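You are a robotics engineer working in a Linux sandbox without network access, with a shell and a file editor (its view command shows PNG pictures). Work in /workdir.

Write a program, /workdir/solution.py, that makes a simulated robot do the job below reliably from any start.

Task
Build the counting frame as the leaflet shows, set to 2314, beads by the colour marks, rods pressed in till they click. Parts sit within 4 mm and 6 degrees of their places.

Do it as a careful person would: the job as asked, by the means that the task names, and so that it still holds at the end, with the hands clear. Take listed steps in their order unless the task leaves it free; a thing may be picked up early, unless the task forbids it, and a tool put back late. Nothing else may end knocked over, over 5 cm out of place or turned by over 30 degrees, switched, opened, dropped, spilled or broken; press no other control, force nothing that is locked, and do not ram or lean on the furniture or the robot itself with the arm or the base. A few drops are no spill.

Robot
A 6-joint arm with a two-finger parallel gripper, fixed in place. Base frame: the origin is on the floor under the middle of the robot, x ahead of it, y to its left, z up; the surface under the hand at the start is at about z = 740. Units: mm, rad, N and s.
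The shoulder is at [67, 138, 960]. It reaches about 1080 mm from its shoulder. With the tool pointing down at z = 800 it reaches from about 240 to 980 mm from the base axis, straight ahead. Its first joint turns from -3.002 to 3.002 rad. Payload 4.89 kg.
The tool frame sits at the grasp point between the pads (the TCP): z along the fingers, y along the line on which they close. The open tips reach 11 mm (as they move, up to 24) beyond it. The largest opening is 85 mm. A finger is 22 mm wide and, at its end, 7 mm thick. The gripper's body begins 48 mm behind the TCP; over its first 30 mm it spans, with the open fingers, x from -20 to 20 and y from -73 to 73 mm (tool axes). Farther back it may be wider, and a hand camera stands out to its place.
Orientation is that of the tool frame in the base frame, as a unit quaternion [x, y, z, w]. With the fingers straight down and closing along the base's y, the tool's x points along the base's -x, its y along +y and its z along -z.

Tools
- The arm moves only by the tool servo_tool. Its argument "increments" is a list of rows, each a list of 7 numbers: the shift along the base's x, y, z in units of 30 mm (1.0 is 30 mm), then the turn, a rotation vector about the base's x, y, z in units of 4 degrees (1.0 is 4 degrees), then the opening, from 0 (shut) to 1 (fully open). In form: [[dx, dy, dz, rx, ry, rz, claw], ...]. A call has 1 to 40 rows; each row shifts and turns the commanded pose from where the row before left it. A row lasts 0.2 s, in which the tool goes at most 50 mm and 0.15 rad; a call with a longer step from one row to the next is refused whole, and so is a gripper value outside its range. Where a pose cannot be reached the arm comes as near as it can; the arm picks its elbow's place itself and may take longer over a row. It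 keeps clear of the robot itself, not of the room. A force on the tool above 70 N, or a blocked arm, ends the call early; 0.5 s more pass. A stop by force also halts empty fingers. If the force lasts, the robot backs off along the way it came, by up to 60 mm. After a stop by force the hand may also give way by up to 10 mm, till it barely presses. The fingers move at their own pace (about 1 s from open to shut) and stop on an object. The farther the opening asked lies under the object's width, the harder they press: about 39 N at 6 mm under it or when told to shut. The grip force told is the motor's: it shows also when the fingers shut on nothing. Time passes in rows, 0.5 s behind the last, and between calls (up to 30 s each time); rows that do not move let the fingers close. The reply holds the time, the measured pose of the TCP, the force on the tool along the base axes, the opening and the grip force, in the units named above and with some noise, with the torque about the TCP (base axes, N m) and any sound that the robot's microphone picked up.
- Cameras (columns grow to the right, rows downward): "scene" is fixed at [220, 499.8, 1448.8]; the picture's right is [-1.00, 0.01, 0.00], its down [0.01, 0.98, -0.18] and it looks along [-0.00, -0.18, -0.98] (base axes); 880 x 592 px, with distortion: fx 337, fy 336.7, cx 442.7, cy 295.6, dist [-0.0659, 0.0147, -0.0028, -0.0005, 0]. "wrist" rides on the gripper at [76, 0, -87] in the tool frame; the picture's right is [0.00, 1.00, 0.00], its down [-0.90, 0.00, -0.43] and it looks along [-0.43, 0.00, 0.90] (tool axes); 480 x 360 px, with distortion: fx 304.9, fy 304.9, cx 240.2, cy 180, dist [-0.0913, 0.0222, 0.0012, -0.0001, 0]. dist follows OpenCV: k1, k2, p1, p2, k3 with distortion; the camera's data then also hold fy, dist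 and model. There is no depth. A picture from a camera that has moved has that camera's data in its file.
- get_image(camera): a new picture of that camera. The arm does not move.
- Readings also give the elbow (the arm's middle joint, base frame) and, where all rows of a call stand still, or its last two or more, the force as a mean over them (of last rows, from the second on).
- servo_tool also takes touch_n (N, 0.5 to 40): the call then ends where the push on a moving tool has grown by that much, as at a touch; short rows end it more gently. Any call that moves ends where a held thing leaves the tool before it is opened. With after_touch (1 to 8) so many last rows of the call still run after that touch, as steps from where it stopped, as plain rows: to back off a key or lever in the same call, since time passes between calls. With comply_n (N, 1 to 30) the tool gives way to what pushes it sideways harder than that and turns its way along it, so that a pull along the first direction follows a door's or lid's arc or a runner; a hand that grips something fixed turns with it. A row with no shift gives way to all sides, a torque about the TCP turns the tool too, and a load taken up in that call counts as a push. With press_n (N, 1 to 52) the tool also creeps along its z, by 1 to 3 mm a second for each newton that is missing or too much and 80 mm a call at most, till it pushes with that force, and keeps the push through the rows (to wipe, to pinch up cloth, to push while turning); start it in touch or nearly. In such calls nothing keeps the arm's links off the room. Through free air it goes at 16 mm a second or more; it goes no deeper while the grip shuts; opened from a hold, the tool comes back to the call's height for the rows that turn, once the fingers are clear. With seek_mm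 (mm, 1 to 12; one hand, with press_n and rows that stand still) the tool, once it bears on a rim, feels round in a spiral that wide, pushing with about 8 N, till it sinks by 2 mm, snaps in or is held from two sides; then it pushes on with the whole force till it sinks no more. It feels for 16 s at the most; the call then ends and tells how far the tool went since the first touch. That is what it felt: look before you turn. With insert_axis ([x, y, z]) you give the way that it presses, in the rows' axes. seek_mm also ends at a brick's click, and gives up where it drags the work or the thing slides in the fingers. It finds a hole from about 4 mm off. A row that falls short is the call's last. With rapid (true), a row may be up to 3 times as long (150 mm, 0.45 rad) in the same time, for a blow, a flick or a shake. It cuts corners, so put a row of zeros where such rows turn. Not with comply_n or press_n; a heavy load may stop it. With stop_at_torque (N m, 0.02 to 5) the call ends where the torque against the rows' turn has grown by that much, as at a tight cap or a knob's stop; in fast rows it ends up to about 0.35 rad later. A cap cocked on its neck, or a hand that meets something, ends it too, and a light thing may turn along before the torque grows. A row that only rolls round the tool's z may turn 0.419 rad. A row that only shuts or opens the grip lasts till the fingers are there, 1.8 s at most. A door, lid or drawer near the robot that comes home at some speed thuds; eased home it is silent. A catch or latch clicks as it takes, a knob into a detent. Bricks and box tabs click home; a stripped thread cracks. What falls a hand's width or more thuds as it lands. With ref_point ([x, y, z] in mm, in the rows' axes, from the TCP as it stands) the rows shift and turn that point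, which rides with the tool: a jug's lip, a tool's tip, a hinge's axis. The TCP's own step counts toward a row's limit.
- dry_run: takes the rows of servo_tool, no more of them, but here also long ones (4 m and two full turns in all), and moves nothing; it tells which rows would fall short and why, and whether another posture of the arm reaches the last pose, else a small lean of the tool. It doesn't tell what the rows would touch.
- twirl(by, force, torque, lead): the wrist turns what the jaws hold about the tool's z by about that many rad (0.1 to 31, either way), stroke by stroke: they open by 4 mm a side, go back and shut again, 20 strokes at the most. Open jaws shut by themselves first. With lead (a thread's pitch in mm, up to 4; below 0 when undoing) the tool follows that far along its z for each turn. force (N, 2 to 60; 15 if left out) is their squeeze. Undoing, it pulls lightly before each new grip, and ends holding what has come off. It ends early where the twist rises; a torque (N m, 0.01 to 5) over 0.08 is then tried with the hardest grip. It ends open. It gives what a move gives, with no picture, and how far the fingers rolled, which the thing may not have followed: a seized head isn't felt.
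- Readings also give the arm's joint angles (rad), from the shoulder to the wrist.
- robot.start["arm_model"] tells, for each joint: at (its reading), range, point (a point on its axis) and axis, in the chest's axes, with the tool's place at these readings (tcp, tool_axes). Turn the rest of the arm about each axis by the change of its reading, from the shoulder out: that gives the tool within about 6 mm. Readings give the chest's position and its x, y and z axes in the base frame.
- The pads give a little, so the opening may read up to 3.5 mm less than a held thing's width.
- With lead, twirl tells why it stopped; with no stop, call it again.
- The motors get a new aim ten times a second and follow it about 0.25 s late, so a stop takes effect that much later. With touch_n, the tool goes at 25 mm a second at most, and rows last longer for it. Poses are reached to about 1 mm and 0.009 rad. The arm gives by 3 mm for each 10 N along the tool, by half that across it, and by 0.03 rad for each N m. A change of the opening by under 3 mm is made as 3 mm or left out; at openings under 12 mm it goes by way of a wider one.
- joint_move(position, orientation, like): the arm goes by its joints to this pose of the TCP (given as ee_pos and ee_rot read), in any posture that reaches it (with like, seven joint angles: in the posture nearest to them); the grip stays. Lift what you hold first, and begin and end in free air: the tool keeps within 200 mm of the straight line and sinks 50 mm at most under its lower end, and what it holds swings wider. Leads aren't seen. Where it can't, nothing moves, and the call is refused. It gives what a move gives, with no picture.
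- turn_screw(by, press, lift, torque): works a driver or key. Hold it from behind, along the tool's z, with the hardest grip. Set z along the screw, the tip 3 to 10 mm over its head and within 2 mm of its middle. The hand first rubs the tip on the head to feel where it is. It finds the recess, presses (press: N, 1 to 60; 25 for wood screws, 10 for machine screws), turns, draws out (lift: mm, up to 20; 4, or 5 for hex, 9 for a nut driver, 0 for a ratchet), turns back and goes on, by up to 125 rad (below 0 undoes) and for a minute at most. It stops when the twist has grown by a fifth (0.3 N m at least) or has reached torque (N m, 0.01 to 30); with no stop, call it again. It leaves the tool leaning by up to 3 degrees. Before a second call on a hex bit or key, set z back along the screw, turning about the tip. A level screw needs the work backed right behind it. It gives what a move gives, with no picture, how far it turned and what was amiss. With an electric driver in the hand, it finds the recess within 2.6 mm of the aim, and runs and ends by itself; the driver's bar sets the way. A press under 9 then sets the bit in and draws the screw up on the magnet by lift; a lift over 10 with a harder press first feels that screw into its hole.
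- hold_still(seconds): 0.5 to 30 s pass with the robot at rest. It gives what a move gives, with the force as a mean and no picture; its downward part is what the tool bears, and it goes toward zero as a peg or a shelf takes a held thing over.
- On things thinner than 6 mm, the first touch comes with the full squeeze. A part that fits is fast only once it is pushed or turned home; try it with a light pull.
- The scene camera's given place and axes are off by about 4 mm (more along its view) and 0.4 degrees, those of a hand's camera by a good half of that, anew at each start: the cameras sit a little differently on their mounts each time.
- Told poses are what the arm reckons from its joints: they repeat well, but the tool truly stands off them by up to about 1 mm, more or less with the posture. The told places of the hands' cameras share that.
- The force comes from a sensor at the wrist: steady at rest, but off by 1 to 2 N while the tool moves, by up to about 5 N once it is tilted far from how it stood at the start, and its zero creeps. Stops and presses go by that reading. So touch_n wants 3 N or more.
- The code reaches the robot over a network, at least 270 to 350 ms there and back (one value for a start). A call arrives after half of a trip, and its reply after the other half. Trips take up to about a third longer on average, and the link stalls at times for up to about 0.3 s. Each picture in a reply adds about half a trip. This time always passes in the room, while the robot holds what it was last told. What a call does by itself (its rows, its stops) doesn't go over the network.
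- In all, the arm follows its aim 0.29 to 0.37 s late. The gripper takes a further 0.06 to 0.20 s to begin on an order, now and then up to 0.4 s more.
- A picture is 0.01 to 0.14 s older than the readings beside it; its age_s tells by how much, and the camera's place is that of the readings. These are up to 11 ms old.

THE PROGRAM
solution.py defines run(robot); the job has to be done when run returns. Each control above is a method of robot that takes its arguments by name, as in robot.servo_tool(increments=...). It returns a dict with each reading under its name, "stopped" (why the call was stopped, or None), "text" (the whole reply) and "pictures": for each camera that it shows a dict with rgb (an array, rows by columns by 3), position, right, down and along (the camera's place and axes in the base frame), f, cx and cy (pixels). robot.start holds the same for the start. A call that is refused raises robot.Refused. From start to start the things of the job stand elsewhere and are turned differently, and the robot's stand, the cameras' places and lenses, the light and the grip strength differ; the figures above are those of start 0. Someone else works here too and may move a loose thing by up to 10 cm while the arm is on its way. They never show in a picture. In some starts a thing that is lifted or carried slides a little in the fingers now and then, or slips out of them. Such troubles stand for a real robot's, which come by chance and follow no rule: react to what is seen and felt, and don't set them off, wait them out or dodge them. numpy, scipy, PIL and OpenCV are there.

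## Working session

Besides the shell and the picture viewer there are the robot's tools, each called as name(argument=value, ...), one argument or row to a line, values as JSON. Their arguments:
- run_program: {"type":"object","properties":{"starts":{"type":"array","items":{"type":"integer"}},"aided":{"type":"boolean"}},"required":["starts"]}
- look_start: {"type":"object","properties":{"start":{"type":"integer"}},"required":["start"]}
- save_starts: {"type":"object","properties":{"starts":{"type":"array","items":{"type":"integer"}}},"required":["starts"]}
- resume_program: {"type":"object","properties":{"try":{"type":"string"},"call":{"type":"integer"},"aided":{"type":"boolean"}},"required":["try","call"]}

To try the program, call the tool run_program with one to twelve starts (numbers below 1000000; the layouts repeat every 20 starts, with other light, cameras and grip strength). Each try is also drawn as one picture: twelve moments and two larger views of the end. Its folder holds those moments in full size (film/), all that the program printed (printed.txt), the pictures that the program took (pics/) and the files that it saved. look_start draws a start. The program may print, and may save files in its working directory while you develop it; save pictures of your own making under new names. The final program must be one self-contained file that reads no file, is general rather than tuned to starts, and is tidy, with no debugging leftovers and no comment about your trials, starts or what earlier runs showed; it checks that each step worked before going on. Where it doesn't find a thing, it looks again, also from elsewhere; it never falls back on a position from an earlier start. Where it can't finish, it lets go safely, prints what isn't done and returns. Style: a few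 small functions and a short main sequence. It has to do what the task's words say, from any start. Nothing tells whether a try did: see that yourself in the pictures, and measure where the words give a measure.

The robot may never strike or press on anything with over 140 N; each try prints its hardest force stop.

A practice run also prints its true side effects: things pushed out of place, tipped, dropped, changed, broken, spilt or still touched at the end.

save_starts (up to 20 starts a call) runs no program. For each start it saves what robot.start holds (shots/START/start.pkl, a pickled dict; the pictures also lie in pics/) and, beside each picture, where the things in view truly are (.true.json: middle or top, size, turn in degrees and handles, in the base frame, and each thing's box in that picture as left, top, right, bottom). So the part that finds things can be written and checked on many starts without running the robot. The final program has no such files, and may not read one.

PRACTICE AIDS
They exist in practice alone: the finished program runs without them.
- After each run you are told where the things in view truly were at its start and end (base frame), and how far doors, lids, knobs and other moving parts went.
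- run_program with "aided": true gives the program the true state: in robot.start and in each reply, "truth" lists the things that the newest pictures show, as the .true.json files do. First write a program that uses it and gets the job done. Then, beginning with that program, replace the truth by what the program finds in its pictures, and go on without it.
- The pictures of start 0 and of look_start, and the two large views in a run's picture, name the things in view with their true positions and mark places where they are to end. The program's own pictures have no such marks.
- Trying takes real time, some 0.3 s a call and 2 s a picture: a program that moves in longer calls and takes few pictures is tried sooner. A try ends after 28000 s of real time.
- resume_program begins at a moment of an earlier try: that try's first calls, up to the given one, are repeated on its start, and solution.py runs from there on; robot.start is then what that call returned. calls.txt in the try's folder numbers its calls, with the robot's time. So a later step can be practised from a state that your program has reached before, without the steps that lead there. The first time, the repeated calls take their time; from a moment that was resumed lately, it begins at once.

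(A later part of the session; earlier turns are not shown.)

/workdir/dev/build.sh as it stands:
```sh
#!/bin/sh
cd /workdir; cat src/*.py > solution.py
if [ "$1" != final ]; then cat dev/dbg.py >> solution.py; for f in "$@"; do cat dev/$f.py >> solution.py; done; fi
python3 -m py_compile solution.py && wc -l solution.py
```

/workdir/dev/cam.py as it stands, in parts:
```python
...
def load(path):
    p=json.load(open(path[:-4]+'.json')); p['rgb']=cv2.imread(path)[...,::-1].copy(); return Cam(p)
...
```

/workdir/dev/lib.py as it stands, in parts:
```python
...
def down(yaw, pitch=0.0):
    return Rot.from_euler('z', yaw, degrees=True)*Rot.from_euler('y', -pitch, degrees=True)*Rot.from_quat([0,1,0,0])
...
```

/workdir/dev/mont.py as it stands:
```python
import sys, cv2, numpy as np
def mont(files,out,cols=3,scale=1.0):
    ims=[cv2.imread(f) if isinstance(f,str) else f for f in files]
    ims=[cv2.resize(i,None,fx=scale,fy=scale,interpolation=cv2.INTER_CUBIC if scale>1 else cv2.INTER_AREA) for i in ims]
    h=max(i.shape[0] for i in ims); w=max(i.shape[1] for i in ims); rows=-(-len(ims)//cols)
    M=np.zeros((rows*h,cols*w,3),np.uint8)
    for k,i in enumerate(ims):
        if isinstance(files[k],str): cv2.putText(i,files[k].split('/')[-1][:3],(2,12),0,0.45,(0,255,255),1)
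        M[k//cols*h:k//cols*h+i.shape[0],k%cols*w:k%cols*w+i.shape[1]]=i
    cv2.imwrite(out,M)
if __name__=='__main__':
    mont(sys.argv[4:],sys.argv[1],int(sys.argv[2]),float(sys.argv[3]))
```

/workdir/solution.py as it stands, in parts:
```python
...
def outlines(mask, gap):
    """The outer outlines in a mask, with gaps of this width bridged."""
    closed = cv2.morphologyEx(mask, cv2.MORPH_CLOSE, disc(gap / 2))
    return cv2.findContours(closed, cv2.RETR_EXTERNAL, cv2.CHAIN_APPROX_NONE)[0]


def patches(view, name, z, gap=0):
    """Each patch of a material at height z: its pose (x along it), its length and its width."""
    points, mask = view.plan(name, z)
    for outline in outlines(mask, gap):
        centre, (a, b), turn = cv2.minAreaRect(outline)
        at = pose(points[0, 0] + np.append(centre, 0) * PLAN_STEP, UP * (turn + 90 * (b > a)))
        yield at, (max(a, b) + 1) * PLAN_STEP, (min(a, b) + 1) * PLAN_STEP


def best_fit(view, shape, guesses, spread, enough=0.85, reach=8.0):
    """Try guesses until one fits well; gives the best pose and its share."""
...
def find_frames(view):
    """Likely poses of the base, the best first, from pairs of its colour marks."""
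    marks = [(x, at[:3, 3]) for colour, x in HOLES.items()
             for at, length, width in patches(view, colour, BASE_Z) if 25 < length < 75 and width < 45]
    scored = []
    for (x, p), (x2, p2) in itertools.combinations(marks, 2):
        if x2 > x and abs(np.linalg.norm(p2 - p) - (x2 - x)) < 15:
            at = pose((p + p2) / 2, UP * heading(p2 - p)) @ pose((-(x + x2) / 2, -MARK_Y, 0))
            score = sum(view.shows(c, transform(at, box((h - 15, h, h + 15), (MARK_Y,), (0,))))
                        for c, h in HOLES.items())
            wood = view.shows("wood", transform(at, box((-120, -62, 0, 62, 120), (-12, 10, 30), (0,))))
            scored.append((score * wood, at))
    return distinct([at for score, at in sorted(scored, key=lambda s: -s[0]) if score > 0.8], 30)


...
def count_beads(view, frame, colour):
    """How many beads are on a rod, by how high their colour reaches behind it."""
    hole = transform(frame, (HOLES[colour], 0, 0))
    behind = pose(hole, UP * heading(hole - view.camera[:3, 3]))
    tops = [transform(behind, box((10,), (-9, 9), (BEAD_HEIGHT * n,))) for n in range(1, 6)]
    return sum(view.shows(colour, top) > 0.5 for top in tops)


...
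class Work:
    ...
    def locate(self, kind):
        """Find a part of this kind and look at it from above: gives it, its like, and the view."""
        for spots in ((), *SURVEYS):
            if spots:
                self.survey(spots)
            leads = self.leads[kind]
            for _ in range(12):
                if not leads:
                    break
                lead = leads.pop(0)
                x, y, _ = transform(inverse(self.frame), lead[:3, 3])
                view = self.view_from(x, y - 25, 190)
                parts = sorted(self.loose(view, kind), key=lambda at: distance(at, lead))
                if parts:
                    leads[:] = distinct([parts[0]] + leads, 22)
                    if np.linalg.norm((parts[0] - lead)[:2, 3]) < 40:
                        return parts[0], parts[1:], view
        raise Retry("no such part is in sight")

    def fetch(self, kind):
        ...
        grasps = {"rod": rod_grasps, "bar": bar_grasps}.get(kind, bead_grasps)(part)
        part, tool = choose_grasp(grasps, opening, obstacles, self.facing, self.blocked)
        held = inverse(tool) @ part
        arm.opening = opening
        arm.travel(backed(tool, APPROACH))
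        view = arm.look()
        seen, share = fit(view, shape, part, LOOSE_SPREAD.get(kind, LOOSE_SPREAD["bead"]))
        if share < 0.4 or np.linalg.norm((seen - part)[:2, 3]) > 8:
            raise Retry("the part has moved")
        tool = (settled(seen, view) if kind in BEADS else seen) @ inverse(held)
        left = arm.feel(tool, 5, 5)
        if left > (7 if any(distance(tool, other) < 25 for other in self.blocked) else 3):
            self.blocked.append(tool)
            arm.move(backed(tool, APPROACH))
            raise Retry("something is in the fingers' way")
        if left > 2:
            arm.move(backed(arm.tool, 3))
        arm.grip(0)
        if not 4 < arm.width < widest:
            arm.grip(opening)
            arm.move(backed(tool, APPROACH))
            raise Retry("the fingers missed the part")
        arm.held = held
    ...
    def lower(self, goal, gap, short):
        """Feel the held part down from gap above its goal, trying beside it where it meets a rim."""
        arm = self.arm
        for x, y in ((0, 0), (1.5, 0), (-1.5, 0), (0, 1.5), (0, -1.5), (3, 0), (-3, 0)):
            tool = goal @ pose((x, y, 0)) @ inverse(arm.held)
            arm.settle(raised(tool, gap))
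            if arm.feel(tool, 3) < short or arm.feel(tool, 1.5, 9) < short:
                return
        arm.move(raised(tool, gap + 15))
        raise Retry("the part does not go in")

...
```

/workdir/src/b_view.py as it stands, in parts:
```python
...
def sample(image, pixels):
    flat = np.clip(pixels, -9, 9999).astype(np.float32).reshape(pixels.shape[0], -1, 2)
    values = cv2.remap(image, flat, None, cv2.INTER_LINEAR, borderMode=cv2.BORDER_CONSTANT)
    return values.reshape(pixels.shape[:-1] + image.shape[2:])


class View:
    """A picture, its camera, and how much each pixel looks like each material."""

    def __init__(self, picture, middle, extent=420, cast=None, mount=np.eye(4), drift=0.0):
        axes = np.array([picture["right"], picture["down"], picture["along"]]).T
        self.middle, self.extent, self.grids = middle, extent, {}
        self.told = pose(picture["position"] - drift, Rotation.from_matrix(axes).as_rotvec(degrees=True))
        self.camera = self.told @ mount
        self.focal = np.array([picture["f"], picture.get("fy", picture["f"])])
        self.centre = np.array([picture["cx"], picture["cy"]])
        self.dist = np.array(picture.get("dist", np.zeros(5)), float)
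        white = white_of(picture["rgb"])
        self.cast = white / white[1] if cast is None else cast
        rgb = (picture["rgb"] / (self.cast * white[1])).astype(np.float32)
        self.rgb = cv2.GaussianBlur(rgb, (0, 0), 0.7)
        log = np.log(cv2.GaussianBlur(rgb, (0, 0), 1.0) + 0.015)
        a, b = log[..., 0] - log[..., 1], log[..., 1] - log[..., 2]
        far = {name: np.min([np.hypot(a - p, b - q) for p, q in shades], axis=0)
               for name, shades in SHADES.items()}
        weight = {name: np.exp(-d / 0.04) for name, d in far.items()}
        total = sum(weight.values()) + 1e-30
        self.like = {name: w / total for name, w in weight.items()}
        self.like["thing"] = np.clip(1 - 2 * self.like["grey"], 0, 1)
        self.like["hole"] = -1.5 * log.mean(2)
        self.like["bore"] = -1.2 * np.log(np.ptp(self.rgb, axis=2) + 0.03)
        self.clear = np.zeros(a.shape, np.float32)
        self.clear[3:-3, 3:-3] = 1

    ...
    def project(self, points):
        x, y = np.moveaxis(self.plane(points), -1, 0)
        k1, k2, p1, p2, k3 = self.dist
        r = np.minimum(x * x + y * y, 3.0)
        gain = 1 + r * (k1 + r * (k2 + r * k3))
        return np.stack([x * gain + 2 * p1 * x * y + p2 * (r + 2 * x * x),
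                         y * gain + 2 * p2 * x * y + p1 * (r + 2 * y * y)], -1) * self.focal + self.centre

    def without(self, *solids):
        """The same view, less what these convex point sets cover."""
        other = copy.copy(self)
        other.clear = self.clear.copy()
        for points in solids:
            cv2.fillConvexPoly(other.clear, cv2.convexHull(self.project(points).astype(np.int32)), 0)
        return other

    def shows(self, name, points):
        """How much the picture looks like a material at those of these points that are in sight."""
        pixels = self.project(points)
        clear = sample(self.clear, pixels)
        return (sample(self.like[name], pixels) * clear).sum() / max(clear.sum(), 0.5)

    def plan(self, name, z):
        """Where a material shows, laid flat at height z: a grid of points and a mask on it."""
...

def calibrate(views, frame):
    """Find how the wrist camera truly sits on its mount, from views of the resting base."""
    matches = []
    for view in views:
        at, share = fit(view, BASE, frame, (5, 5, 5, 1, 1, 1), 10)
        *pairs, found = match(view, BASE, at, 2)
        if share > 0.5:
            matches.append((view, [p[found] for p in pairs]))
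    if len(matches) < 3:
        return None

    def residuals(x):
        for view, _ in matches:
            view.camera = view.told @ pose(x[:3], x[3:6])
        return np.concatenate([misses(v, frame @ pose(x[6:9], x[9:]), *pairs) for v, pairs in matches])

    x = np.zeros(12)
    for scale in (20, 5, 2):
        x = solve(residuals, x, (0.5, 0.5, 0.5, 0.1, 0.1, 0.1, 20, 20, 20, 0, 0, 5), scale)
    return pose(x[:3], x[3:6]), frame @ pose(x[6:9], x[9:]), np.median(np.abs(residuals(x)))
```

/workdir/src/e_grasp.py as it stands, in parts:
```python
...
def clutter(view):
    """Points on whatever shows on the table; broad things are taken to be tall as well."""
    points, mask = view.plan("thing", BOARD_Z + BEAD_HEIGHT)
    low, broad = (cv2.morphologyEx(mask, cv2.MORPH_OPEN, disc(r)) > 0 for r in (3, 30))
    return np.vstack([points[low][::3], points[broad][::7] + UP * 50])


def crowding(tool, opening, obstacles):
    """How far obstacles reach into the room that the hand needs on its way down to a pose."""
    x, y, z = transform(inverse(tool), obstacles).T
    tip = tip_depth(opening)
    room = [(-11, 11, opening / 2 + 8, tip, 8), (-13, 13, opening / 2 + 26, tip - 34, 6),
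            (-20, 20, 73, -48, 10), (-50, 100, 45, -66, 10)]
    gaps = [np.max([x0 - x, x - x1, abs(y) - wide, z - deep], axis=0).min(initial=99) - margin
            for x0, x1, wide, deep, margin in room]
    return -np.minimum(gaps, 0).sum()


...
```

View /workdir/start0/pics/000_scene.png

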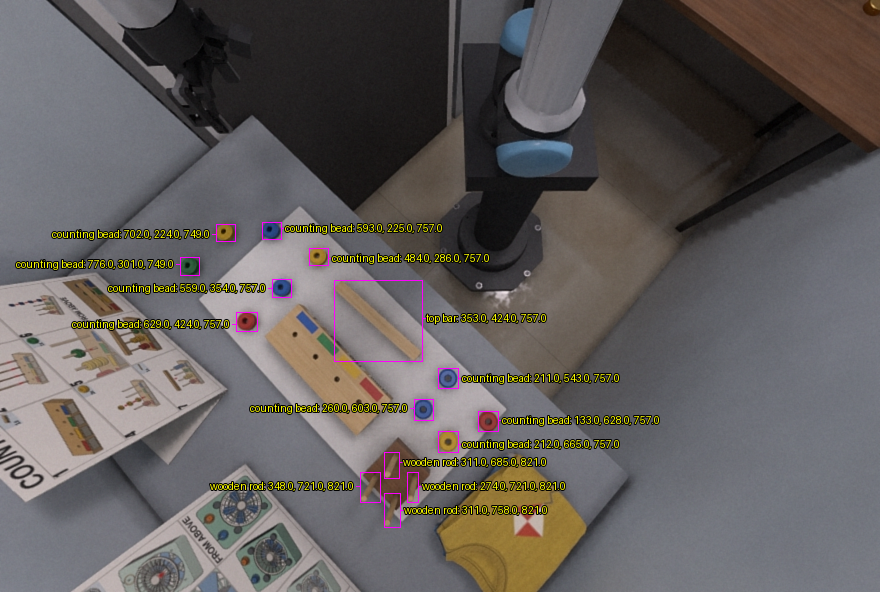

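```bash
cd /workdir; ls runs/009_start1 | head -30; cat runs/009_start1/calls.txt | head -60; head -c 5000 runs/009_start1/log.txt; ls shots/0; cat shots/0/pics/*scene.true.json | head -c 5000
```

```text
calls.txt
film
film.png
log.txt
pics
printed.txt
solution.py
v002.pkl
v002.png
v004.pkl
v004.png
v006.pkl
v006.png
v008.pkl
v008.png
v010.pkl
v010.png
v012.pkl
v012.png
v014.pkl
v014.png
v017.pkl
v017.png
v019.pkl
v019.png
v021.pkl
v021.png
v023.pkl
v023.png
v026.pkl
1 2.6 s servo_tool
2 2.9 s get_image
3 4.4 s servo_tool
4 4.7 s get_image
5 6.5 s servo_tool
6 6.8 s get_image
7 10.7 s servo_tool
8 11.0 s get_image
9 15.0 s servo_tool
10 15.3 s get_image
11 19.2 s servo_tool
12 19.5 s get_image
13 23.5 s servo_tool
14 23.8 s get_image
15 25.8 s servo_tool
16 28.8 s servo_tool
17 29.1 s get_image
18 32.5 s servo_tool
19 32.7 s get_image
20 36.2 s servo_tool
21 36.5 s get_image
22 40.9 s servo_tool
23 41.2 s get_image
24 43.6 s servo_tool
25 44.8 s servo_tool
26 45.1 s get_image
27 48.3 s servo_tool
28 50.2 s servo_tool
29 51.8 s servo_tool
30 53.5 s servo_tool
31 55.3 s servo_tool
32 57.1 s servo_tool
33 57.4 s get_image
34 59.3 s servo_tool
35 60.4 s servo_tool
36 62.6 s servo_tool
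37 66.5 s servo_tool
38 68.7 s servo_tool
39 70.8 s servo_tool
40 72.2 s servo_tool
41 73.4 s servo_tool
42 75.5 s servo_tool
43 75.8 s get_image
44 77.5 s servo_tool
45 78.7 s servo_tool
46 79.0 s get_image
47 82.1 s servo_tool
48 84.1 s servo_tool
49 85.7 s servo_tool
50 87.4 s servo_tool
51 89.8 s servo_tool
52 91.5 s servo_tool
53 91.8 s get_image
54 93.7 s servo_tool
55 94.9 s servo_tool
56 96.8 s servo_tool
57 98.7 s servo_tool
58 99.8 s servo_tool
59 101.0 s servo_tool
60 103.0 s servo_tool
[2 3]    fit track_frame share 0.99 moved [0.94 0.78 0.  ] [-0.  -0.  -0.6]
[2 3]    fit track_frame share 0.99 moved [0. 0. 0.] [-0. -0. -0.]
[2 3] find_frame [] [553.1  410.21 780.  ] [ -0.     0.   -44.95]
[14 24] calibrate [] [0.56 1.16 0.34] [-0.23  0.09  0.14] [553.99 412.89 780.66] [ -0.     0.   -45.06] 0.17
[14 24] find_base [] 
[21 36] survey [] {'rod': [(-214, 18, 40), (-266, 18, 40), (-214, 70, 40), (-267, 70, 40)], 'red': [(-305, -123, -23), (195, 60, -23)], 'yellow': [(194, -139, -31), (-271, -62, -34), (297, -21, -23)], 'green': [(328, 59, -25)], 'blue': [(-185, -152, -23), (-191, -74, -29), (304, -123, -23), (195, -40, -23)], 'bar': [(-17, -136, -28), (22, -131, -35)]}
[23 41] choose_grasp [] part [417.1  578.39 820.7 ] [ 0.  0. 45.] yaw 45 held [ 0.  0. 41.] [0. 0. 0.] crowd -0.0
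[26 45]    fit fetch share 0.84 moved [0.1  0.18 0.08] [-0.05  0.01  0.  ]
[27 48]    servo {'touch_n': 5} [417.  578.2 861.5] F [-0.3, 0.3, 0.2] w 29.9 []
[27 48] feel [5, 5] left 0.5 err [-0.03 -0.42 -0.28]
[29 52] fetch ['rod'] 9.7
[33 57]    fit best_fit share 0.57 moved [ 0.46  0.14 -0.26] [ 0.    0.1  -0.01]
[33 57]    fit best_fit share 0.57 moved [-0.32  0.12 -5.57] [ 0.    0.4  -0.01]
[33 57]    fit best_fit share 0.56 moved [ -1.15   0.11 -10.83] [-0.    0.72 -0.02]
[33 57]    fit best_fit share 0.37 moved [0.07 0.11 0.68] [-0.03  1.48  0.  ]
[33 57]    fit best_fit share 0.48 moved [-1.72  0.13  2.34] [-0.01 -0.79  0.02]
[33 57]    fit best_fit share 0.56 moved [ 0.64  0.15 -0.54] [ 0.    6.   -0.01]
[33 57]    fit track_frame share 0.99 moved [ 0.08 -0.14 -0.05] [-0.    0.   -0.06]
[33 57] measure ['rod'] True held [ 0.53  0.14 40.74] [ 0.    0.1  -0.01] frame [554.88 413.62 780.22] [ -0.     0.   -45.11]
[35 60] settle [] err [ 0.02 -0.04  4.34] 0.39
[36 63]    servo {'touch_n': 4.0} [488.9 479.5 884. ] F [-0.5, 0.4, -0.2] w 9.7 ["stopped in row 7: the force on the tool changed by as much as was asked; the commanded pose now lies on the row's line, as far along as the tool got
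[36 63] feel [3] left 21.1 err [-0.78 -0.24 21.04]
[37 66]    servo {'touch_n': 9} [490.7 479.8 866.8] F [-3.0, 1.3, 6.5] w 9.7 []
[37 66] feel [9] left 4.0 err [1.02 0.06 3.84]
[38 69]    servo {'press_n': 16} [491.1 480.7 865.5] F [-4.7, 0.5, 12.8] w 9.7 ['heard: snap']
[40 72] set_rod ['red'] 
[43 76] choose_grasp [] part [381.74 616.45 822.44] [ 0.  0. 45.] yaw 45 held [ 0.  0. 41.] [0. 0. 0.] crowd -0.0
[46 79]    fit fetch share 0.84 moved [-2.51  0.36 -0.07] [-0.02 -0.01  0.  ]
[47 82]    servo {'touch_n': 5} [379.5 614.5 863.1] F [-0.1, 0.6, 0.3] w 30.4 []
[47 82] feel [5, 5] left 0.5 err [-0.19 -0.44 -0.27]
[49 86] fetch ['rod'] 9.7
[53 92]    fit best_fit share 0.51 moved [-0.09  0.04 -0.17] [ 0.04 -0.39 -0.01]
[53 92]    fit best_fit share 0.52 moved [-0.85  0.02 -5.49] [ 0.04 -0.1  -0.01]
[53 92]    fit best_fit share 0.52 moved [ -1.73  -0.01 -10.7 ] [ 0.03  0.23 -0.01]
[53 92]    fit best_fit share 0.30 moved [-0.14  0.04  2.03] [0.06 1.46 0.01]
[53 92]    fit best_fit share 0.43 moved [-2.07  0.03  2.46] [ 0.01 -0.43 -0.  ]
[53 92]    fit best_fit share 0.51 moved [ 0.11  0.04 -0.4 ] [ 0.04  5.51 -0.01]
[53 92]    fit track_frame share 0.99 moved [-0.03  0.27  0.01] [-0.    0.    0.03]
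[53 92] measure ['rod'] True held [-0.36  0.01 40.83] [ 0.04 -0.39 -0.01] frame [555.05 413.83 780.22] [ -0.     0.   -45.09]
[55 95] settle [] err [0.27 0.2  3.95] 0.24
[56 97]    servo {'touch_n': 4.0} [533.6 435.7 885.9] F [-0.4, 0.9, 0.1] w 9.7 ["stopped in row 6: the force on the tool changed by as much as was asked; the commanded pose now lies on the row's line, as far along as the tool got
[56 97] feel [3] left 22.9 err [ 0.47  0.   22.85]
[57 99]    servo {'touch_n': 9} [533.6 435.6 885.5] F [-0.8, 0.5, -0.2] w 9.7 ["stopped in row 5: the force on the tool changed by as much as was asked; the commanded pose now lies on the row's line, as far along as the tool got
[57 99] feel [9] left 22.5 err [ 0.47 -0.1  22.45]
[59 101] settle [] err [ 0.21 -0.26  4.85] 0.24
[60 103]    servo {'touch_n': 4.0} [534.4 436.7 886.5] F [-0.1, 0.2, -0.1] w 9.7 ["stopped in row 6: the force on the tool changed by as much as was asked; the commanded pose now lies on the row's line, as far along as the tool got
[60 103] feel [3] left 23.5 err [ 0.21 -0.06 23.45]
[61 105]    servo {'touch_n': 9} [534.4 436.7 886.3] F [-0.2, 0.6, 0.1] w 9.7 ["stopped in row 5: the force on the tool changed by as much as was asked; the commanded pose now lies on the row's line, as far along as the tool got
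[61 105] feel [9] left 23.3 err [ 0.21 -0.06 23.25]
[65 109] settle [] err [-0.57  0.46  0.15] 0.24
[66 111]    servo {'touch_n': 4.0} [532.  435.2 887.1] F [-0.2, 0.5, -0.1] w 9.7 ["stopped in row 4: the force on the tool changed by as much as was asked; the commanded pose now lies on the row's line, as far along as the tool got
[66 111] feel [3] left 24.1 err [-0.07  0.56 24.05]
[67 113]    servo {'touch_n': 9} [532.1 435.3 887.1] F [0.1, 0.9, 0.4] w 9.7 ["stopped pics
start.pkl
{"time_s": 0.0, "things": [{"name": "counting bead", "centre": [629.0, 424.0, 757.0], "size": [38.0, 36.0, 18.0], "yaw": -45.0, "tilt": 0, "foot_top_z": [748.0, 766.0], "box": [236, 312, 257, 331]}, {"name": "counting bead", "centre": [133.0, 628.0, 757.0], "size": [38.0, 36.0, 18.0], "yaw": -36.0, "tilt": 0, "foot_top_z": [748.0, 766.0], "box": [478, 411, 498, 431]}, {"name": "counting bead", "centre": [702.0, 224.0, 749.0], "size": [38.0, 36.0, 18.0], "yaw": 92.0, "tilt": 0, "foot_top_z": [740.0, 758.0], "box": [216, 224, 235, 241]}, {"name": "counting bead", "centre": [212.0, 665.0, 757.0], "size": [38.0, 36.0, 18.0], "yaw": -45.0, "tilt": 0, "foot_top_z": [748.0, 766.0], "box": [438, 431, 458, 452]}, {"name": "counting bead", "centre": [484.0, 286.0, 757.0], "size": [38.0, 36.0, 18.0], "yaw": -45.0, "tilt": 0, "foot_top_z": [748.0, 766.0], "box": [309, 248, 328, 265]}, {"name": "counting bead", "centre": [776.0, 301.0, 749.0], "size": [38.0, 36.0, 18.0], "yaw": 80.0, "tilt": 0, "foot_top_z": [740.0, 758.0], "box": [180, 257, 199, 275]}, {"name": "counting bead", "centre": [260.0, 603.0, 757.0], "size": [38.0, 36.0, 18.0], "yaw": -45.0, "tilt": 0, "foot_top_z": [748.0, 766.0], "box": [414, 399, 433, 420]}, {"name": "counting bead", "centre": [593.0, 225.0, 757.0], "size": [38.0, 36.0, 18.0],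 "yaw": -153.0, "tilt": 0, "foot_top_z": [748.0, 766.0], "box": [262, 222, 281, 239]}, {"name": "counting bead", "centre": [211.0, 543.0, 757.0], "size": [38.0, 36.0, 18.0], "yaw": -45.0, "tilt": 0, "foot_top_z": [748.0, 766.0], "box": [438, 368, 458, 388]}, {"name": "counting bead", "centre": [559.0, 354.0, 757.0], "size": [38.0, 36.0, 18.0], "yaw": -45.0, "tilt": 0, "foot_top_z": [748.0, 766.0], "box": [272, 279, 291, 297]}, {"name": "top bar", "centre": [353.0, 424.0, 757.0], "size": [224.0, 24.0, 18.0], "yaw": -42.0, "tilt": 0, "foot_top_z": [748.0, 766.0], "box": [334, 280, 422, 361]}, {"name": "wooden rod", "centre": [274.0, 721.0, 821.0], "size": [10.0, 10.0, 130.0], "yaw": -135.0, "tilt": 0, "foot_top_z": [756.0, 886.0], "box": [407, 472, 418, 502]}, {"name": "wooden rod", "centre": [311.0, 758.0, 821.0], "size": [10.0, 10.0, 130.0], "yaw": -135.0, "tilt": 0, "foot_top_z": [756.0, 886.0], "box": [384, 493, 400, 527]}, {"name": "wooden rod", "centre": [311.0, 685.0, 821.0], "size": [10.0, 10.0, 130.0], "yaw": -135.0, "tilt": 0, "foot_top_z": [756.0, 886.0], "box": [384, 452, 399, 478]}, {"name": "wooden rod", "centre": [348.0, 721.0, 821.0], "size": [10.0, 10.0, 130.0], "yaw": -135.0, "tilt": 0, "foot_top_z": [756.0, 886.0], "box": [360, 472, 380, 502]}]}
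```

```bash
cd /workdir; grep -h "servo {} " runs/009*/log.txt runs/010*/log.txt | sed 's/.* w [0-9.]* //' | sed 's/[0-9.]\+/N/g' | sort | uniq -c | sort -rn | head -20; python3 - <<'E'
import json,glob,collections
c=collections.Counter()
for f in glob.glob('shots/*/pics/*.true.json'):
    for t in json.load(open(f))['things']:
        c[(t['name'],t['centre'][2],tuple(t['size']))]+=1
for k,v in sorted(c.items()): print(k,v)
E
cat dev/t.py
```

```text
     81 ['heard: thud']
      5 ['heard: thud, thud']
      4 ['heard: thud', 'stopped in row N: the held thing left the tool; the commanded pose is now the measured one']
      3 ['stopped in row N: the held thing left the tool; the commanded pose is now the measured one']
      3 ["out of reach, approached as far as the arm can: row N (row N: the arm would meet the robot's body; short by N mm and N rad)"]
import sys,glob,pickle; sys.path.insert(0,'dev')
for f in sorted(glob.glob('src/*.py')): exec(compile(open(f).read(),f,'exec'))
from mont import mont
np.set_printoptions(precision=2,suppress=True,linewidth=220)
def pk(run,pat): return [pickle.load(open(f,'rb')) for f in sorted(glob.glob(f'runs/{run}/d*_{pat}.pkl'))]
def tool(o): return pose(o['ee_pos'],Rotation.from_quat(o['ee_rot']).as_rotvec(degrees=True))
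def rv(T): return Rotation.from_matrix(T[:3,:3]).as_rotvec(degrees=True)
def truth(o,n): return [t for t in o['truth'] if t['name']==n]
def draw(view,items,crop=None,size=400,gam=.7):
    im=(255*np.clip(view.rgb/1.2,0,1)**gam).astype(np.uint8)[...,::-1].copy(); im[view.clear<.5]//=2
    x0,y0,k=0,0,1
    if crop is not None:
        cx,cy,w=crop; x0,y0=int(cx-w),int(cy-w); k=size/(2*w); im=cv2.warpAffine(im,np.array([[k,0,-x0*k],[0,k,-y0*k]]),(size,size),flags=cv2.INTER_CUBIC)
    for shape,at in items:
        p,px,n,f=match(view,shape,at,2)
        for q,e,ok in zip(view.project(transform(at,p)),px,f):
            cv2.circle(im,tuple(((q-(x0,y0))*k).round().astype(int).tolist()),1 if k>1 else 0,(255,255,0) if ok and np.linalg.norm(q-e)<1.2 else (255,0,255),-1)
    return im

import os,time
CAL=pickle.load(open('dev/cal.pkl','rb'))
def colour_at(v,p):
    c=v.project(transform(pose(p),rings((11,9))))
    return max(BEADS,key=lambda n:sample(v.like[n],c).mean())
def drift(s):
    return np.mean([o['pictures']['wrist']['position']-transform(tool(o),(75.7,0,-86.7)) for o in pk(f'007_start{s}','cal')],0)
DR={s:drift(s) for s in CAL}
def vw(s,o):
    v=View(o['pictures']['wrist'],o['ee_pos'],420,CAL[s][2],CAL[s][0],DR[s])
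    return v.without(*[transform(tool(o),p) for p in fingers(o['width'])])
def tr(s,t): return t['centre']+CAL[s][3]-DR[s]
def nearest(o,n,p): return min(truth(o,n),key=lambda t:np.linalg.norm(np.array(t['centre'])-p))
def fr(s): return pose(-DR[s])@CAL[s][1]Traceback (most recent call last):
  File "<stdin>", line 5, in <module>
KeyError: 'size'
```

```bash
cd /workdir; grep -n "out of reach" -B6 -A3 runs/009*/log.txt runs/010*/log.txt | cut -c1-260 | head -50; python3 - <<'E'
import json,glob,collections
c=collections.Counter()
for f in glob.glob('shots/*/pics/*.true.json'):
    for t in json.load(open(f))['things']:
        c[(t['name'],t.get('centre',[0,0,0])[2],tuple(t.get('size',())))]+=1
for k,v in sorted(c.items()): print(k,v)
E
```

```text
runs/009_start2/log.txt-163-[227 425] fetch ['green'] 36.0
runs/009_start2/log.txt-164-[229 429]    servo {} [744.  427.2 944.8] F [0.2, -0.3, 0.0] w 0.0 ['heard: thud', 'stopped in row 7: the held thing left the tool; the commanded pose is now the measured one']
runs/009_start2/log.txt-165-[229 429] measure ['green'] RAISED Dropped('the part slipped out of the fingers')
runs/009_start2/log.txt-166-[231 432]    fit track_frame share 0.99 moved [-0.08 -0.12  0.01] [-0.    0.   -0.01]
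runs/009_start2/log.txt-167-[231 432] count_stack ['green'] 0
runs/009_start2/log.txt-168-[231 432] add_bead ['green', 1] RAISED Retry('the bead is not on its rod')
runs/009_start2/log.txt:169:[235 438] choose_grasp [] RAISED Retry('the part is out of reach')
runs/009_start2/log.txt:170:[235 438] fetch ['green'] RAISED Retry('the part is out of reach')
runs/009_start2/log.txt:171:[235 438] add_bead ['green', 1] RAISED Retry('the part is out of reach')
runs/009_start2/log.txt:172:[237 440] choose_grasp [] RAISED Retry('the part is out of reach')
runs/009_start2/log.txt:173:[237 440] fetch ['green'] RAISED Retry('the part is out of reach')
runs/009_start2/log.txt:174:[237 440] add_bead ['green', 1] RAISED Retry('the part is out of reach')
runs/009_start2/log.txt:175:[239 442] choose_grasp [] RAISED Retry('the part is out of reach')
runs/009_start2/log.txt:176:[239 442] fetch ['green'] RAISED Retry('the part is out of reach')
runs/009_start2/log.txt:177:[239 442] add_bead ['green', 1] RAISED Retry('the part is out of reach')
runs/009_start2/log.txt:178:[241 444] choose_grasp [] RAISED Retry('the part is out of reach')
runs/009_start2/log.txt:179:[241 444] fetch ['green'] RAISED Retry('the part is out of reach')
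runs/009_start2/log.txt:180:[241 444] add_bead ['green', 1] RAISED Retry('the part is out of reach')
runs/009_start2/log.txt:181:[243 445] choose_grasp [] RAISED Retry('the part is out of reach')
runs/009_start2/log.txt:182:[243 445] fetch ['green'] RAISED Retry('the part is out of reach')
runs/009_start2/log.txt:183:[243 445] add_bead ['green', 1] RAISED Retry('the part is out of reach')
runs/009_start2/log.txt:184:[245 447] choose_grasp [] RAISED Retry('the part is out of reach')
runs/009_start2/log.txt:185:[245 447] fetch ['green'] RAISED Retry('the part is out of reach')
runs/009_start2/log.txt:186:[245 447] add_bead ['green', 1] RAISED Retry('the part is out of reach')
runs/009_start2/log.txt:187:[247 449] choose_grasp [] RAISED Retry('the part is out of reach')
runs/009_start2/log.txt:188:[247 449] fetch ['green'] RAISED Retry('the part is out of reach')
runs/009_start2/log.txt:189:[247 449] add_bead ['green', 1] RAISED Retry('the part is out of reach')
--
runs/010_start14/log.txt:1:[5 9]    servo {} [-240.3  393.3 1090.1] F [18.0, -5.3, -1.2] w 85.1 ["out of reach, approached as far as the arm can: row 6 (row 6: the arm would meet the robot's body; short by 34.0 mm and 0.07 rad)"]
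runs/010_start14/log.txt:2:[7 11]    servo {} [-239.3  393.3 1090.6] F [12.0, -4.9, 0.3] w 85.1 ["out of reach, approached as far as the arm can: row 1 (row 1: the arm would meet the robot's body; short by 31.0 mm and 0.07 rad)"]
runs/010_start14/log.txt:3:[9 12]    servo {} [-238.7  392.8 1090.8] F [8.1, -2.8, 1.5] w 85.1 ["out of reach, approached as far as the arm can: row 1 (row 1: the arm would meet the robot's body; short by 33.0 mm and 0.087 rad)"]
runs/010_start14/log.txt-4-[10 12] find_frame [] RAISED GiveUp('the base is nowhere to be seen')
runs/010_start14/log.txt-5-[10 12] find_base [] RAISED GiveUp('the base is nowhere to be seen')
('counting bead', 749.0, (38.0, 36.0, 18.0)) 204
('counting bead', 751.0, (38.0, 36.0, 18.0)) 6
('counting bead', 752.0, (38.0, 36.0, 18.0)) 6
('counting bead', 753.0, (38.0, 36.0, 18.0)) 6
('counting bead', 754.0, (38.0, 36.0, 18.0)) 18
('counting bead', 755.0, (38.0, 36.0, 18.0)) 18
('counting bead', 757.0, (38.0, 36.0, 18.0)) 942
('counting frame base', 764.0, (270.0, 94.0, 32.0)) 12
('craft board', 744.0, (630.0, 300.0, 8.0)) 36
('rod holder', 763.0, (90.0, 90.0, 30.0)) 8
('room door lever', 1021.0, ()) 10
('top bar', 757.0, (224.0, 24.0, 18.0)) 120
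('wooden rod', 821.0, (10.0, 10.0, 130.0)) 480
('yellow t-shirt', 792.0, ()) 26
```

```bash
cd /workdir; mkdir -p dev/src_v1; cp src/*.py dev/src_v1/
cat > src/a_head.py <<'E'
"""Build the counting frame: four rods, the beads for 2314, then the top bar.

Every part is measured by fitting its outline to the wrist camera's picture: where it lies, and
again in the fingers before it is fitted. Poses are 4 x 4 matrices; units are mm, degrees and N.
The frame's axes start in the middle of the base's top: x along the holes, y away from the marks.
"""
import copy
import itertools
import re
from collections import defaultdict
from contextlib import suppress

import cv2
import numpy as np
from scipy.spatial.transform import Rotation

COUNTS = {"red": 2, "yellow": 3, "green": 1, "blue": 4}     # thousands, hundreds, tens, ones
HOLES = {"red": -93.0, "yellow": -31.0, "green": 31.0, "blue": 93.0}
MARK_Y = -34.0
ROD_LENGTH, BEAD_HEIGHT, BAR_HEIGHT = 130.0, 18.0, 18.0
BOARD_HEIGHT, BASE_HEIGHT, HOLDER_HEIGHT = 8.0, 32.0, 30.0
HOLE_DEPTH, SLOT_DEPTH, BAR_HOLE_DEPTH = 20.0, 22.0, 11.0   # in the base, the holder and the bar
ROD_TOP = ROD_LENGTH - HOLE_DEPTH
BAR_TOP = ROD_TOP - BAR_HOLE_DEPTH + BAR_HEIGHT
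TABLE_Z = 740.0
BOARD_Z = TABLE_Z + BOARD_HEIGHT
BASE_Z = BOARD_Z + BASE_HEIGHT

SHOULDER_AXIS, CAMERA_IN_TOOL = (60.0, 0.0, 960.0), (75.7, 0.0, -86.7)
FULL_OPENING = 85.0
APPROACH = 50.0                 # the last, straight stretch of the way to a part
MOST_SKEW = 15                  # of a bead in the fingers that are to thread it
ATTEMPTS = 8
PLAN_STEP = 2.0                 # the grid of a picture that is laid flat
UP = np.array([0.0, 0.0, 1.0])

# Places around the frame from which parts are looked for: first the near ones, then all over.
SURVEYS = (((-250, -110), (0, -110), (250, -110)),
           ((360, -30), (130, 0), (-130, 0), (-360, -60), (-250, -260), (0, -260), (250, -260)))

# Shades of each material as log(red / green), log(green / blue) under white light.
SHADES = {
    "grey": [(0.0, 0.0)],
    "wood": [(0.16, 0.29), (0.19, 0.36), (0.21, 0.46)],
    "brown": [(0.27, 0.26), (0.33, 0.35)],
    "red": [(0.92, 0.05), (0.45, 0.02)],
    "yellow": [(0.20, 1.10), (0.17, 0.74)],
    "green": [(-0.65, 0.17), (-0.33, 0.08)],
    "blue": [(-0.38, -0.62), (-0.20, -0.33)],
}


class Retry(Exception):
    """An attempt failed, and another may succeed."""


class Lost(Retry):
    """A part has left the fingers, or is not to be found."""


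class GiveUp(Exception):
    """A step could not be done."""


def persevere(step, *arguments):
    for _ in range(ATTEMPTS):
        try:
            return step(*arguments)
        except Retry as trouble:
            reason = trouble
    raise GiveUp(reason)


# ---------------------------------------------------------------- poses and shapes

def unit(vector):
    return vector / np.maximum(np.linalg.norm(vector, axis=-1, keepdims=True), 1e-9)


def pose(position=(0, 0, 0), turn=(0, 0, 0)):
    """A pose from a position and a rotation vector."""
    result = np.eye(4)
    result[:3, :3] = Rotation.from_rotvec(turn, degrees=True).as_matrix()
    result[:3, 3] = position
    return result


def placed(at, position):
    """The same orientation at another position."""
    result = at.copy()
    result[:3, 3] = position
    return result


def inverse(at):
    return np.linalg.inv(at)


def distance(a, b):
    return np.linalg.norm(a[:3, 3] - b[:3, 3])


def raised(at, height):
    return pose(UP * height) @ at


def transform(at, points):
    return np.asarray(points, float) @ at[:3, :3].T + at[:3, 3]


def heading(vector):
    return np.degrees(np.arctan2(vector[1], vector[0]))


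def angle(a, b):
    return np.degrees(np.arccos(np.clip(unit(a) @ unit(b), -1, 1)))


def wrapped(degrees):
    return (degrees + 180) % 360 - 180


def box(x, y, z):
    return np.array(list(itertools.product(x, y, z)), float)


def compass(count):
    turns = np.linspace(0, 2 * np.pi, count, endpoint=False)
    return np.stack([np.cos(turns), np.sin(turns), np.zeros(count)], 1)


def rings(*radius_and_height):
    return np.vstack([compass(48) * radius + UP * z for radius, z in radius_and_height])


# A shape is a list of convex point sets, each with the name of what shows inside its outline.
MARKS = [(box((x - 25, x + 25), (MARK_Y - 9, MARK_Y + 9), (0,)), c) for c, x in HOLES.items()]
BASE = MARKS + [(rings((5.3, 0)) + (x, 0, 0), "hole") for x in HOLES.values()]
BASE_BLOCK = box((-137, 137), (-49, 49), (-BASE_HEIGHT, 0))
HOLDER = [(box((-45, 45), (-45, 45), (-HOLDER_HEIGHT, 0)), "brown")]
HOLDER_TOP = [(box((-45, 45), (-45, 45), (0,)), "brown")]
ROD = [(rings((3.8, -65), (5, -63.8), (5, 63.8), (3.8, 65)), "wood")]
E
python3 - <<'E'
s=open('/workdir/src/b_view.py').read()
s=s.replace('def __init__(self, picture, middle, extent=420, cast=None, mount=np.eye(4), drift=0.0):','def __init__(self, picture, middle, extent, cast=None, mount=np.eye(4), drift=0.0):')
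s=s.replace('''    """A picture, its camera, and how much each pixel looks like each material."""
''','''    """A picture, its camera, and how much each pixel looks like each material.

    The table is searched within extent of middle. cast is the camera's tint; mount and drift
    correct its told pose."""
''')
s=s.replace('''def calibrate(views, frame):
    """Find how the wrist camera truly sits on its mount, from views of the resting base."""''','''def best_fit(view, shape, guesses, spread, enough, reach=8.0):
    """Try guesses until one fits well enough; gives the best pose and its share."""
    best = None, -1.0
    for guess in guesses:
        at, share = fit(view, shape, guess, spread, reach)
        if share > best[1] + 0.04:
            best = at, share
        if best[1] > enough:
            break
    return best


def fit_mount(views, frame):
    """Find how the wrist camera truly sits, and where the base is, from views of the base."""''')
s=s.replace('''    if len(matches) < 3:
        return None
''','''    if len(matches) < 3:
        raise Retry("the base shows in too few views")
''')
s=s.replace('''    return pose(x[:3], x[3:6]), frame @ pose(x[6:9], x[9:]), np.median(np.abs(residuals(x)))
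''','''    if np.median(np.abs(residuals(x))) > 0.45:
        raise Retry("the views of the base disagree")
    return pose(x[:3], x[3:6]), frame @ pose(x[6:9], x[9:])
''')
open('/workdir/src/b_view.py','w').write(s)
E
cat > src/c_hand.py <<'E'


# ---------------------------------------------------------------- the arm

def hand(point=(0, 0, 0), yaw=0.0, pitch=0.0):
    """The tool at a point, fingers down, facing yaw, with its tip leaning that way by pitch."""
    return pose(point, UP * yaw) @ pose(turn=(0, 180 - pitch, 0))


def yaw_of(tool):
    return heading(tool[:3, 1]) - 90


def backed(at, length):
    return at @ pose((0, 0, -length))


def tip_depth(opening):
    """How far the fingertips reach beyond the TCP."""
    return np.interp(opening, (10, 24, 37, 50, 60, 85), (24.5, 24.1, 23, 21.1, 19, 11))


def fingers(opening):
    """The pads and their links as convex point sets in the tool's axes."""
    half, tip = opening / 2, tip_depth(opening)
    pad = np.vstack([box((-11.5, 11.5), (half, half + 8), (tip + 0.5,)),
                     box((-11.5, 11.5), (half, half + 16), (tip - 38,))])
    link = np.vstack([box((-9, 9), (half, half + 20), (tip - 36,)), box((-17, 17), (13, 70), (-60,))])
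    return [part * (1, side, 1) for part in (pad, link) for side in (-1, 1)]


def reachable(at):
    """Whether upper arm and forearm reach this pose of the tool with some bend left."""
    wrist = backed(at, 242)[:3, 3] - SHOULDER_AXIS
    out = np.sqrt(max(wrist[:2] @ wrist[:2] - 134 ** 2, 1))
    bearing = np.arctan2(wrist[1], wrist[0]) - np.arctan2(134, out)
    lean = np.arctan2(at[:2, 2] @ (np.cos(bearing), np.sin(bearing)), -at[2, 2])
    return np.hypot(out - 100 * np.cos(lean), wrist[2] - 100 * np.sin(lean)) < 800


def within_reach(at):
    """The same place, with the tool leaning outward as far as the arm needs."""
    side = unit(np.cross(at[:3, 3], UP))
    leaning = (placed(pose(turn=side * lean) @ at, at[:3, 3]) for lean in range(0, 46, 2))
    return next(filter(reachable, leaning), at)


def rows_between(start, goal, step):
    """Increments along a straight line, turning by way of the middle of the wrist's range."""
    neutral = Rotation.from_matrix(hand(yaw=heading(goal[:3, 3]))[:3, :3])
    a, b = ((Rotation.from_matrix(at[:3, :3]) * neutral.inv()).as_rotvec() for at in (start, goal))
    count = int(max(distance(start, goal) / step, np.linalg.norm(b - a) / 0.12)) + 1
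    turns = Rotation.from_rotvec(np.linspace(a, b, count + 1))
    shifts = np.tile((goal - start)[:3, 3] / count, (count, 1))
    return np.hstack([shifts / 30, (turns[1:] * turns[:-1].inv()).as_rotvec(degrees=True) / 4])


class Arm:
    """The arm with its gripper and wrist camera."""

    def __init__(self, robot):
        self.robot, self.opening, self.clicked = robot, FULL_OPENING, False
        self.kind, self.held = None, None       # the held part, and its pose in the tool's axes
        self.cast, self.mount, self.drift = None, np.eye(4), np.zeros(3)
        self.note(robot.start)

    @property
    def load(self):
        """The fingertips and the held part, as points in the tool's axes."""
        tips = box((-11, 11), (0,), (tip_depth(self.width),))
        return tips if self.held is None else np.vstack([tips, transform(self.held, self.kind.hull)])

    def note(self, reply):
        turn = Rotation.from_quat(reply["ee_rot"]).as_rotvec(degrees=True)
        self.tool, self.width = pose(reply["ee_pos"], turn), reply["width"]
        self.clicked |= bool(re.search("heard.*(snap|click)", reply["text"]))

    def send(self, rows, **options):
        """Run rows; tells whether they were stopped."""
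        increments = [[*map(float, row), self.opening / FULL_OPENING] for row in rows]
        reply = self.robot.servo_tool(increments=increments, **options)
        self.note(reply)
        if self.held is not None and (self.width < 4 or "left the tool" in reply["text"]):
            self.held = None
            raise Lost("the part slipped out of the fingers")
        return bool(reply["stopped"])

    def follow(self, goal, step, **options):
        rows = rows_between(self.tool, goal, step)
        return any(self.send(rows[first:first + 40], **options) for first in range(0, len(rows), 40))

    def move(self, goal, step=35.0):
        if self.follow(goal, step):
            raise Retry("the hand was stopped on its way")

    def feel(self, goal, step=4.0, force=4.0):
        """Go slowly until something is touched; gives the length of the way that is left."""
        self.follow(goal, step, touch_n=force)
        return distance(self.tool, goal)

    def settle(self, goal):
        """Come down to a pose in short moves, each correcting what the last one left."""
        for height in (8, 4, 2, 0):
            self.move(raised(goal, height), 20)
            errors = transform(self.tool, self.load) - transform(goal, self.load)
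            if height < 8 and np.linalg.norm(errors[:, :2], axis=1).max() < 0.5:
                break

    def travel(self, goal):
        """Go up, over the rods, and down."""
        hang = max(at[2, 3] - transform(at, self.load)[:, 2].min() for at in (self.tool, goal))
        height = BASE_Z + ROD_TOP + 30 + hang
        for at in (self.tool, goal):
            if at[2, 3] < height - 3:
                self.move(within_reach(raised(at, height - at[2, 3])))
        self.move(within_reach(goal))

    def press(self, force):
        self.send(np.zeros((6, 6)), press_n=force, insert_axis=[0, 0, -1])

    def grip(self, opening):
        self.held, self.opening = None, opening
        self.send(np.zeros((2, 6)))

    def take(self, kind, held):
        """Shut the fingers on a part and lift it."""
        self.grip(0)
        if not 4 < self.width < kind.width + 4:
            self.release(kind)
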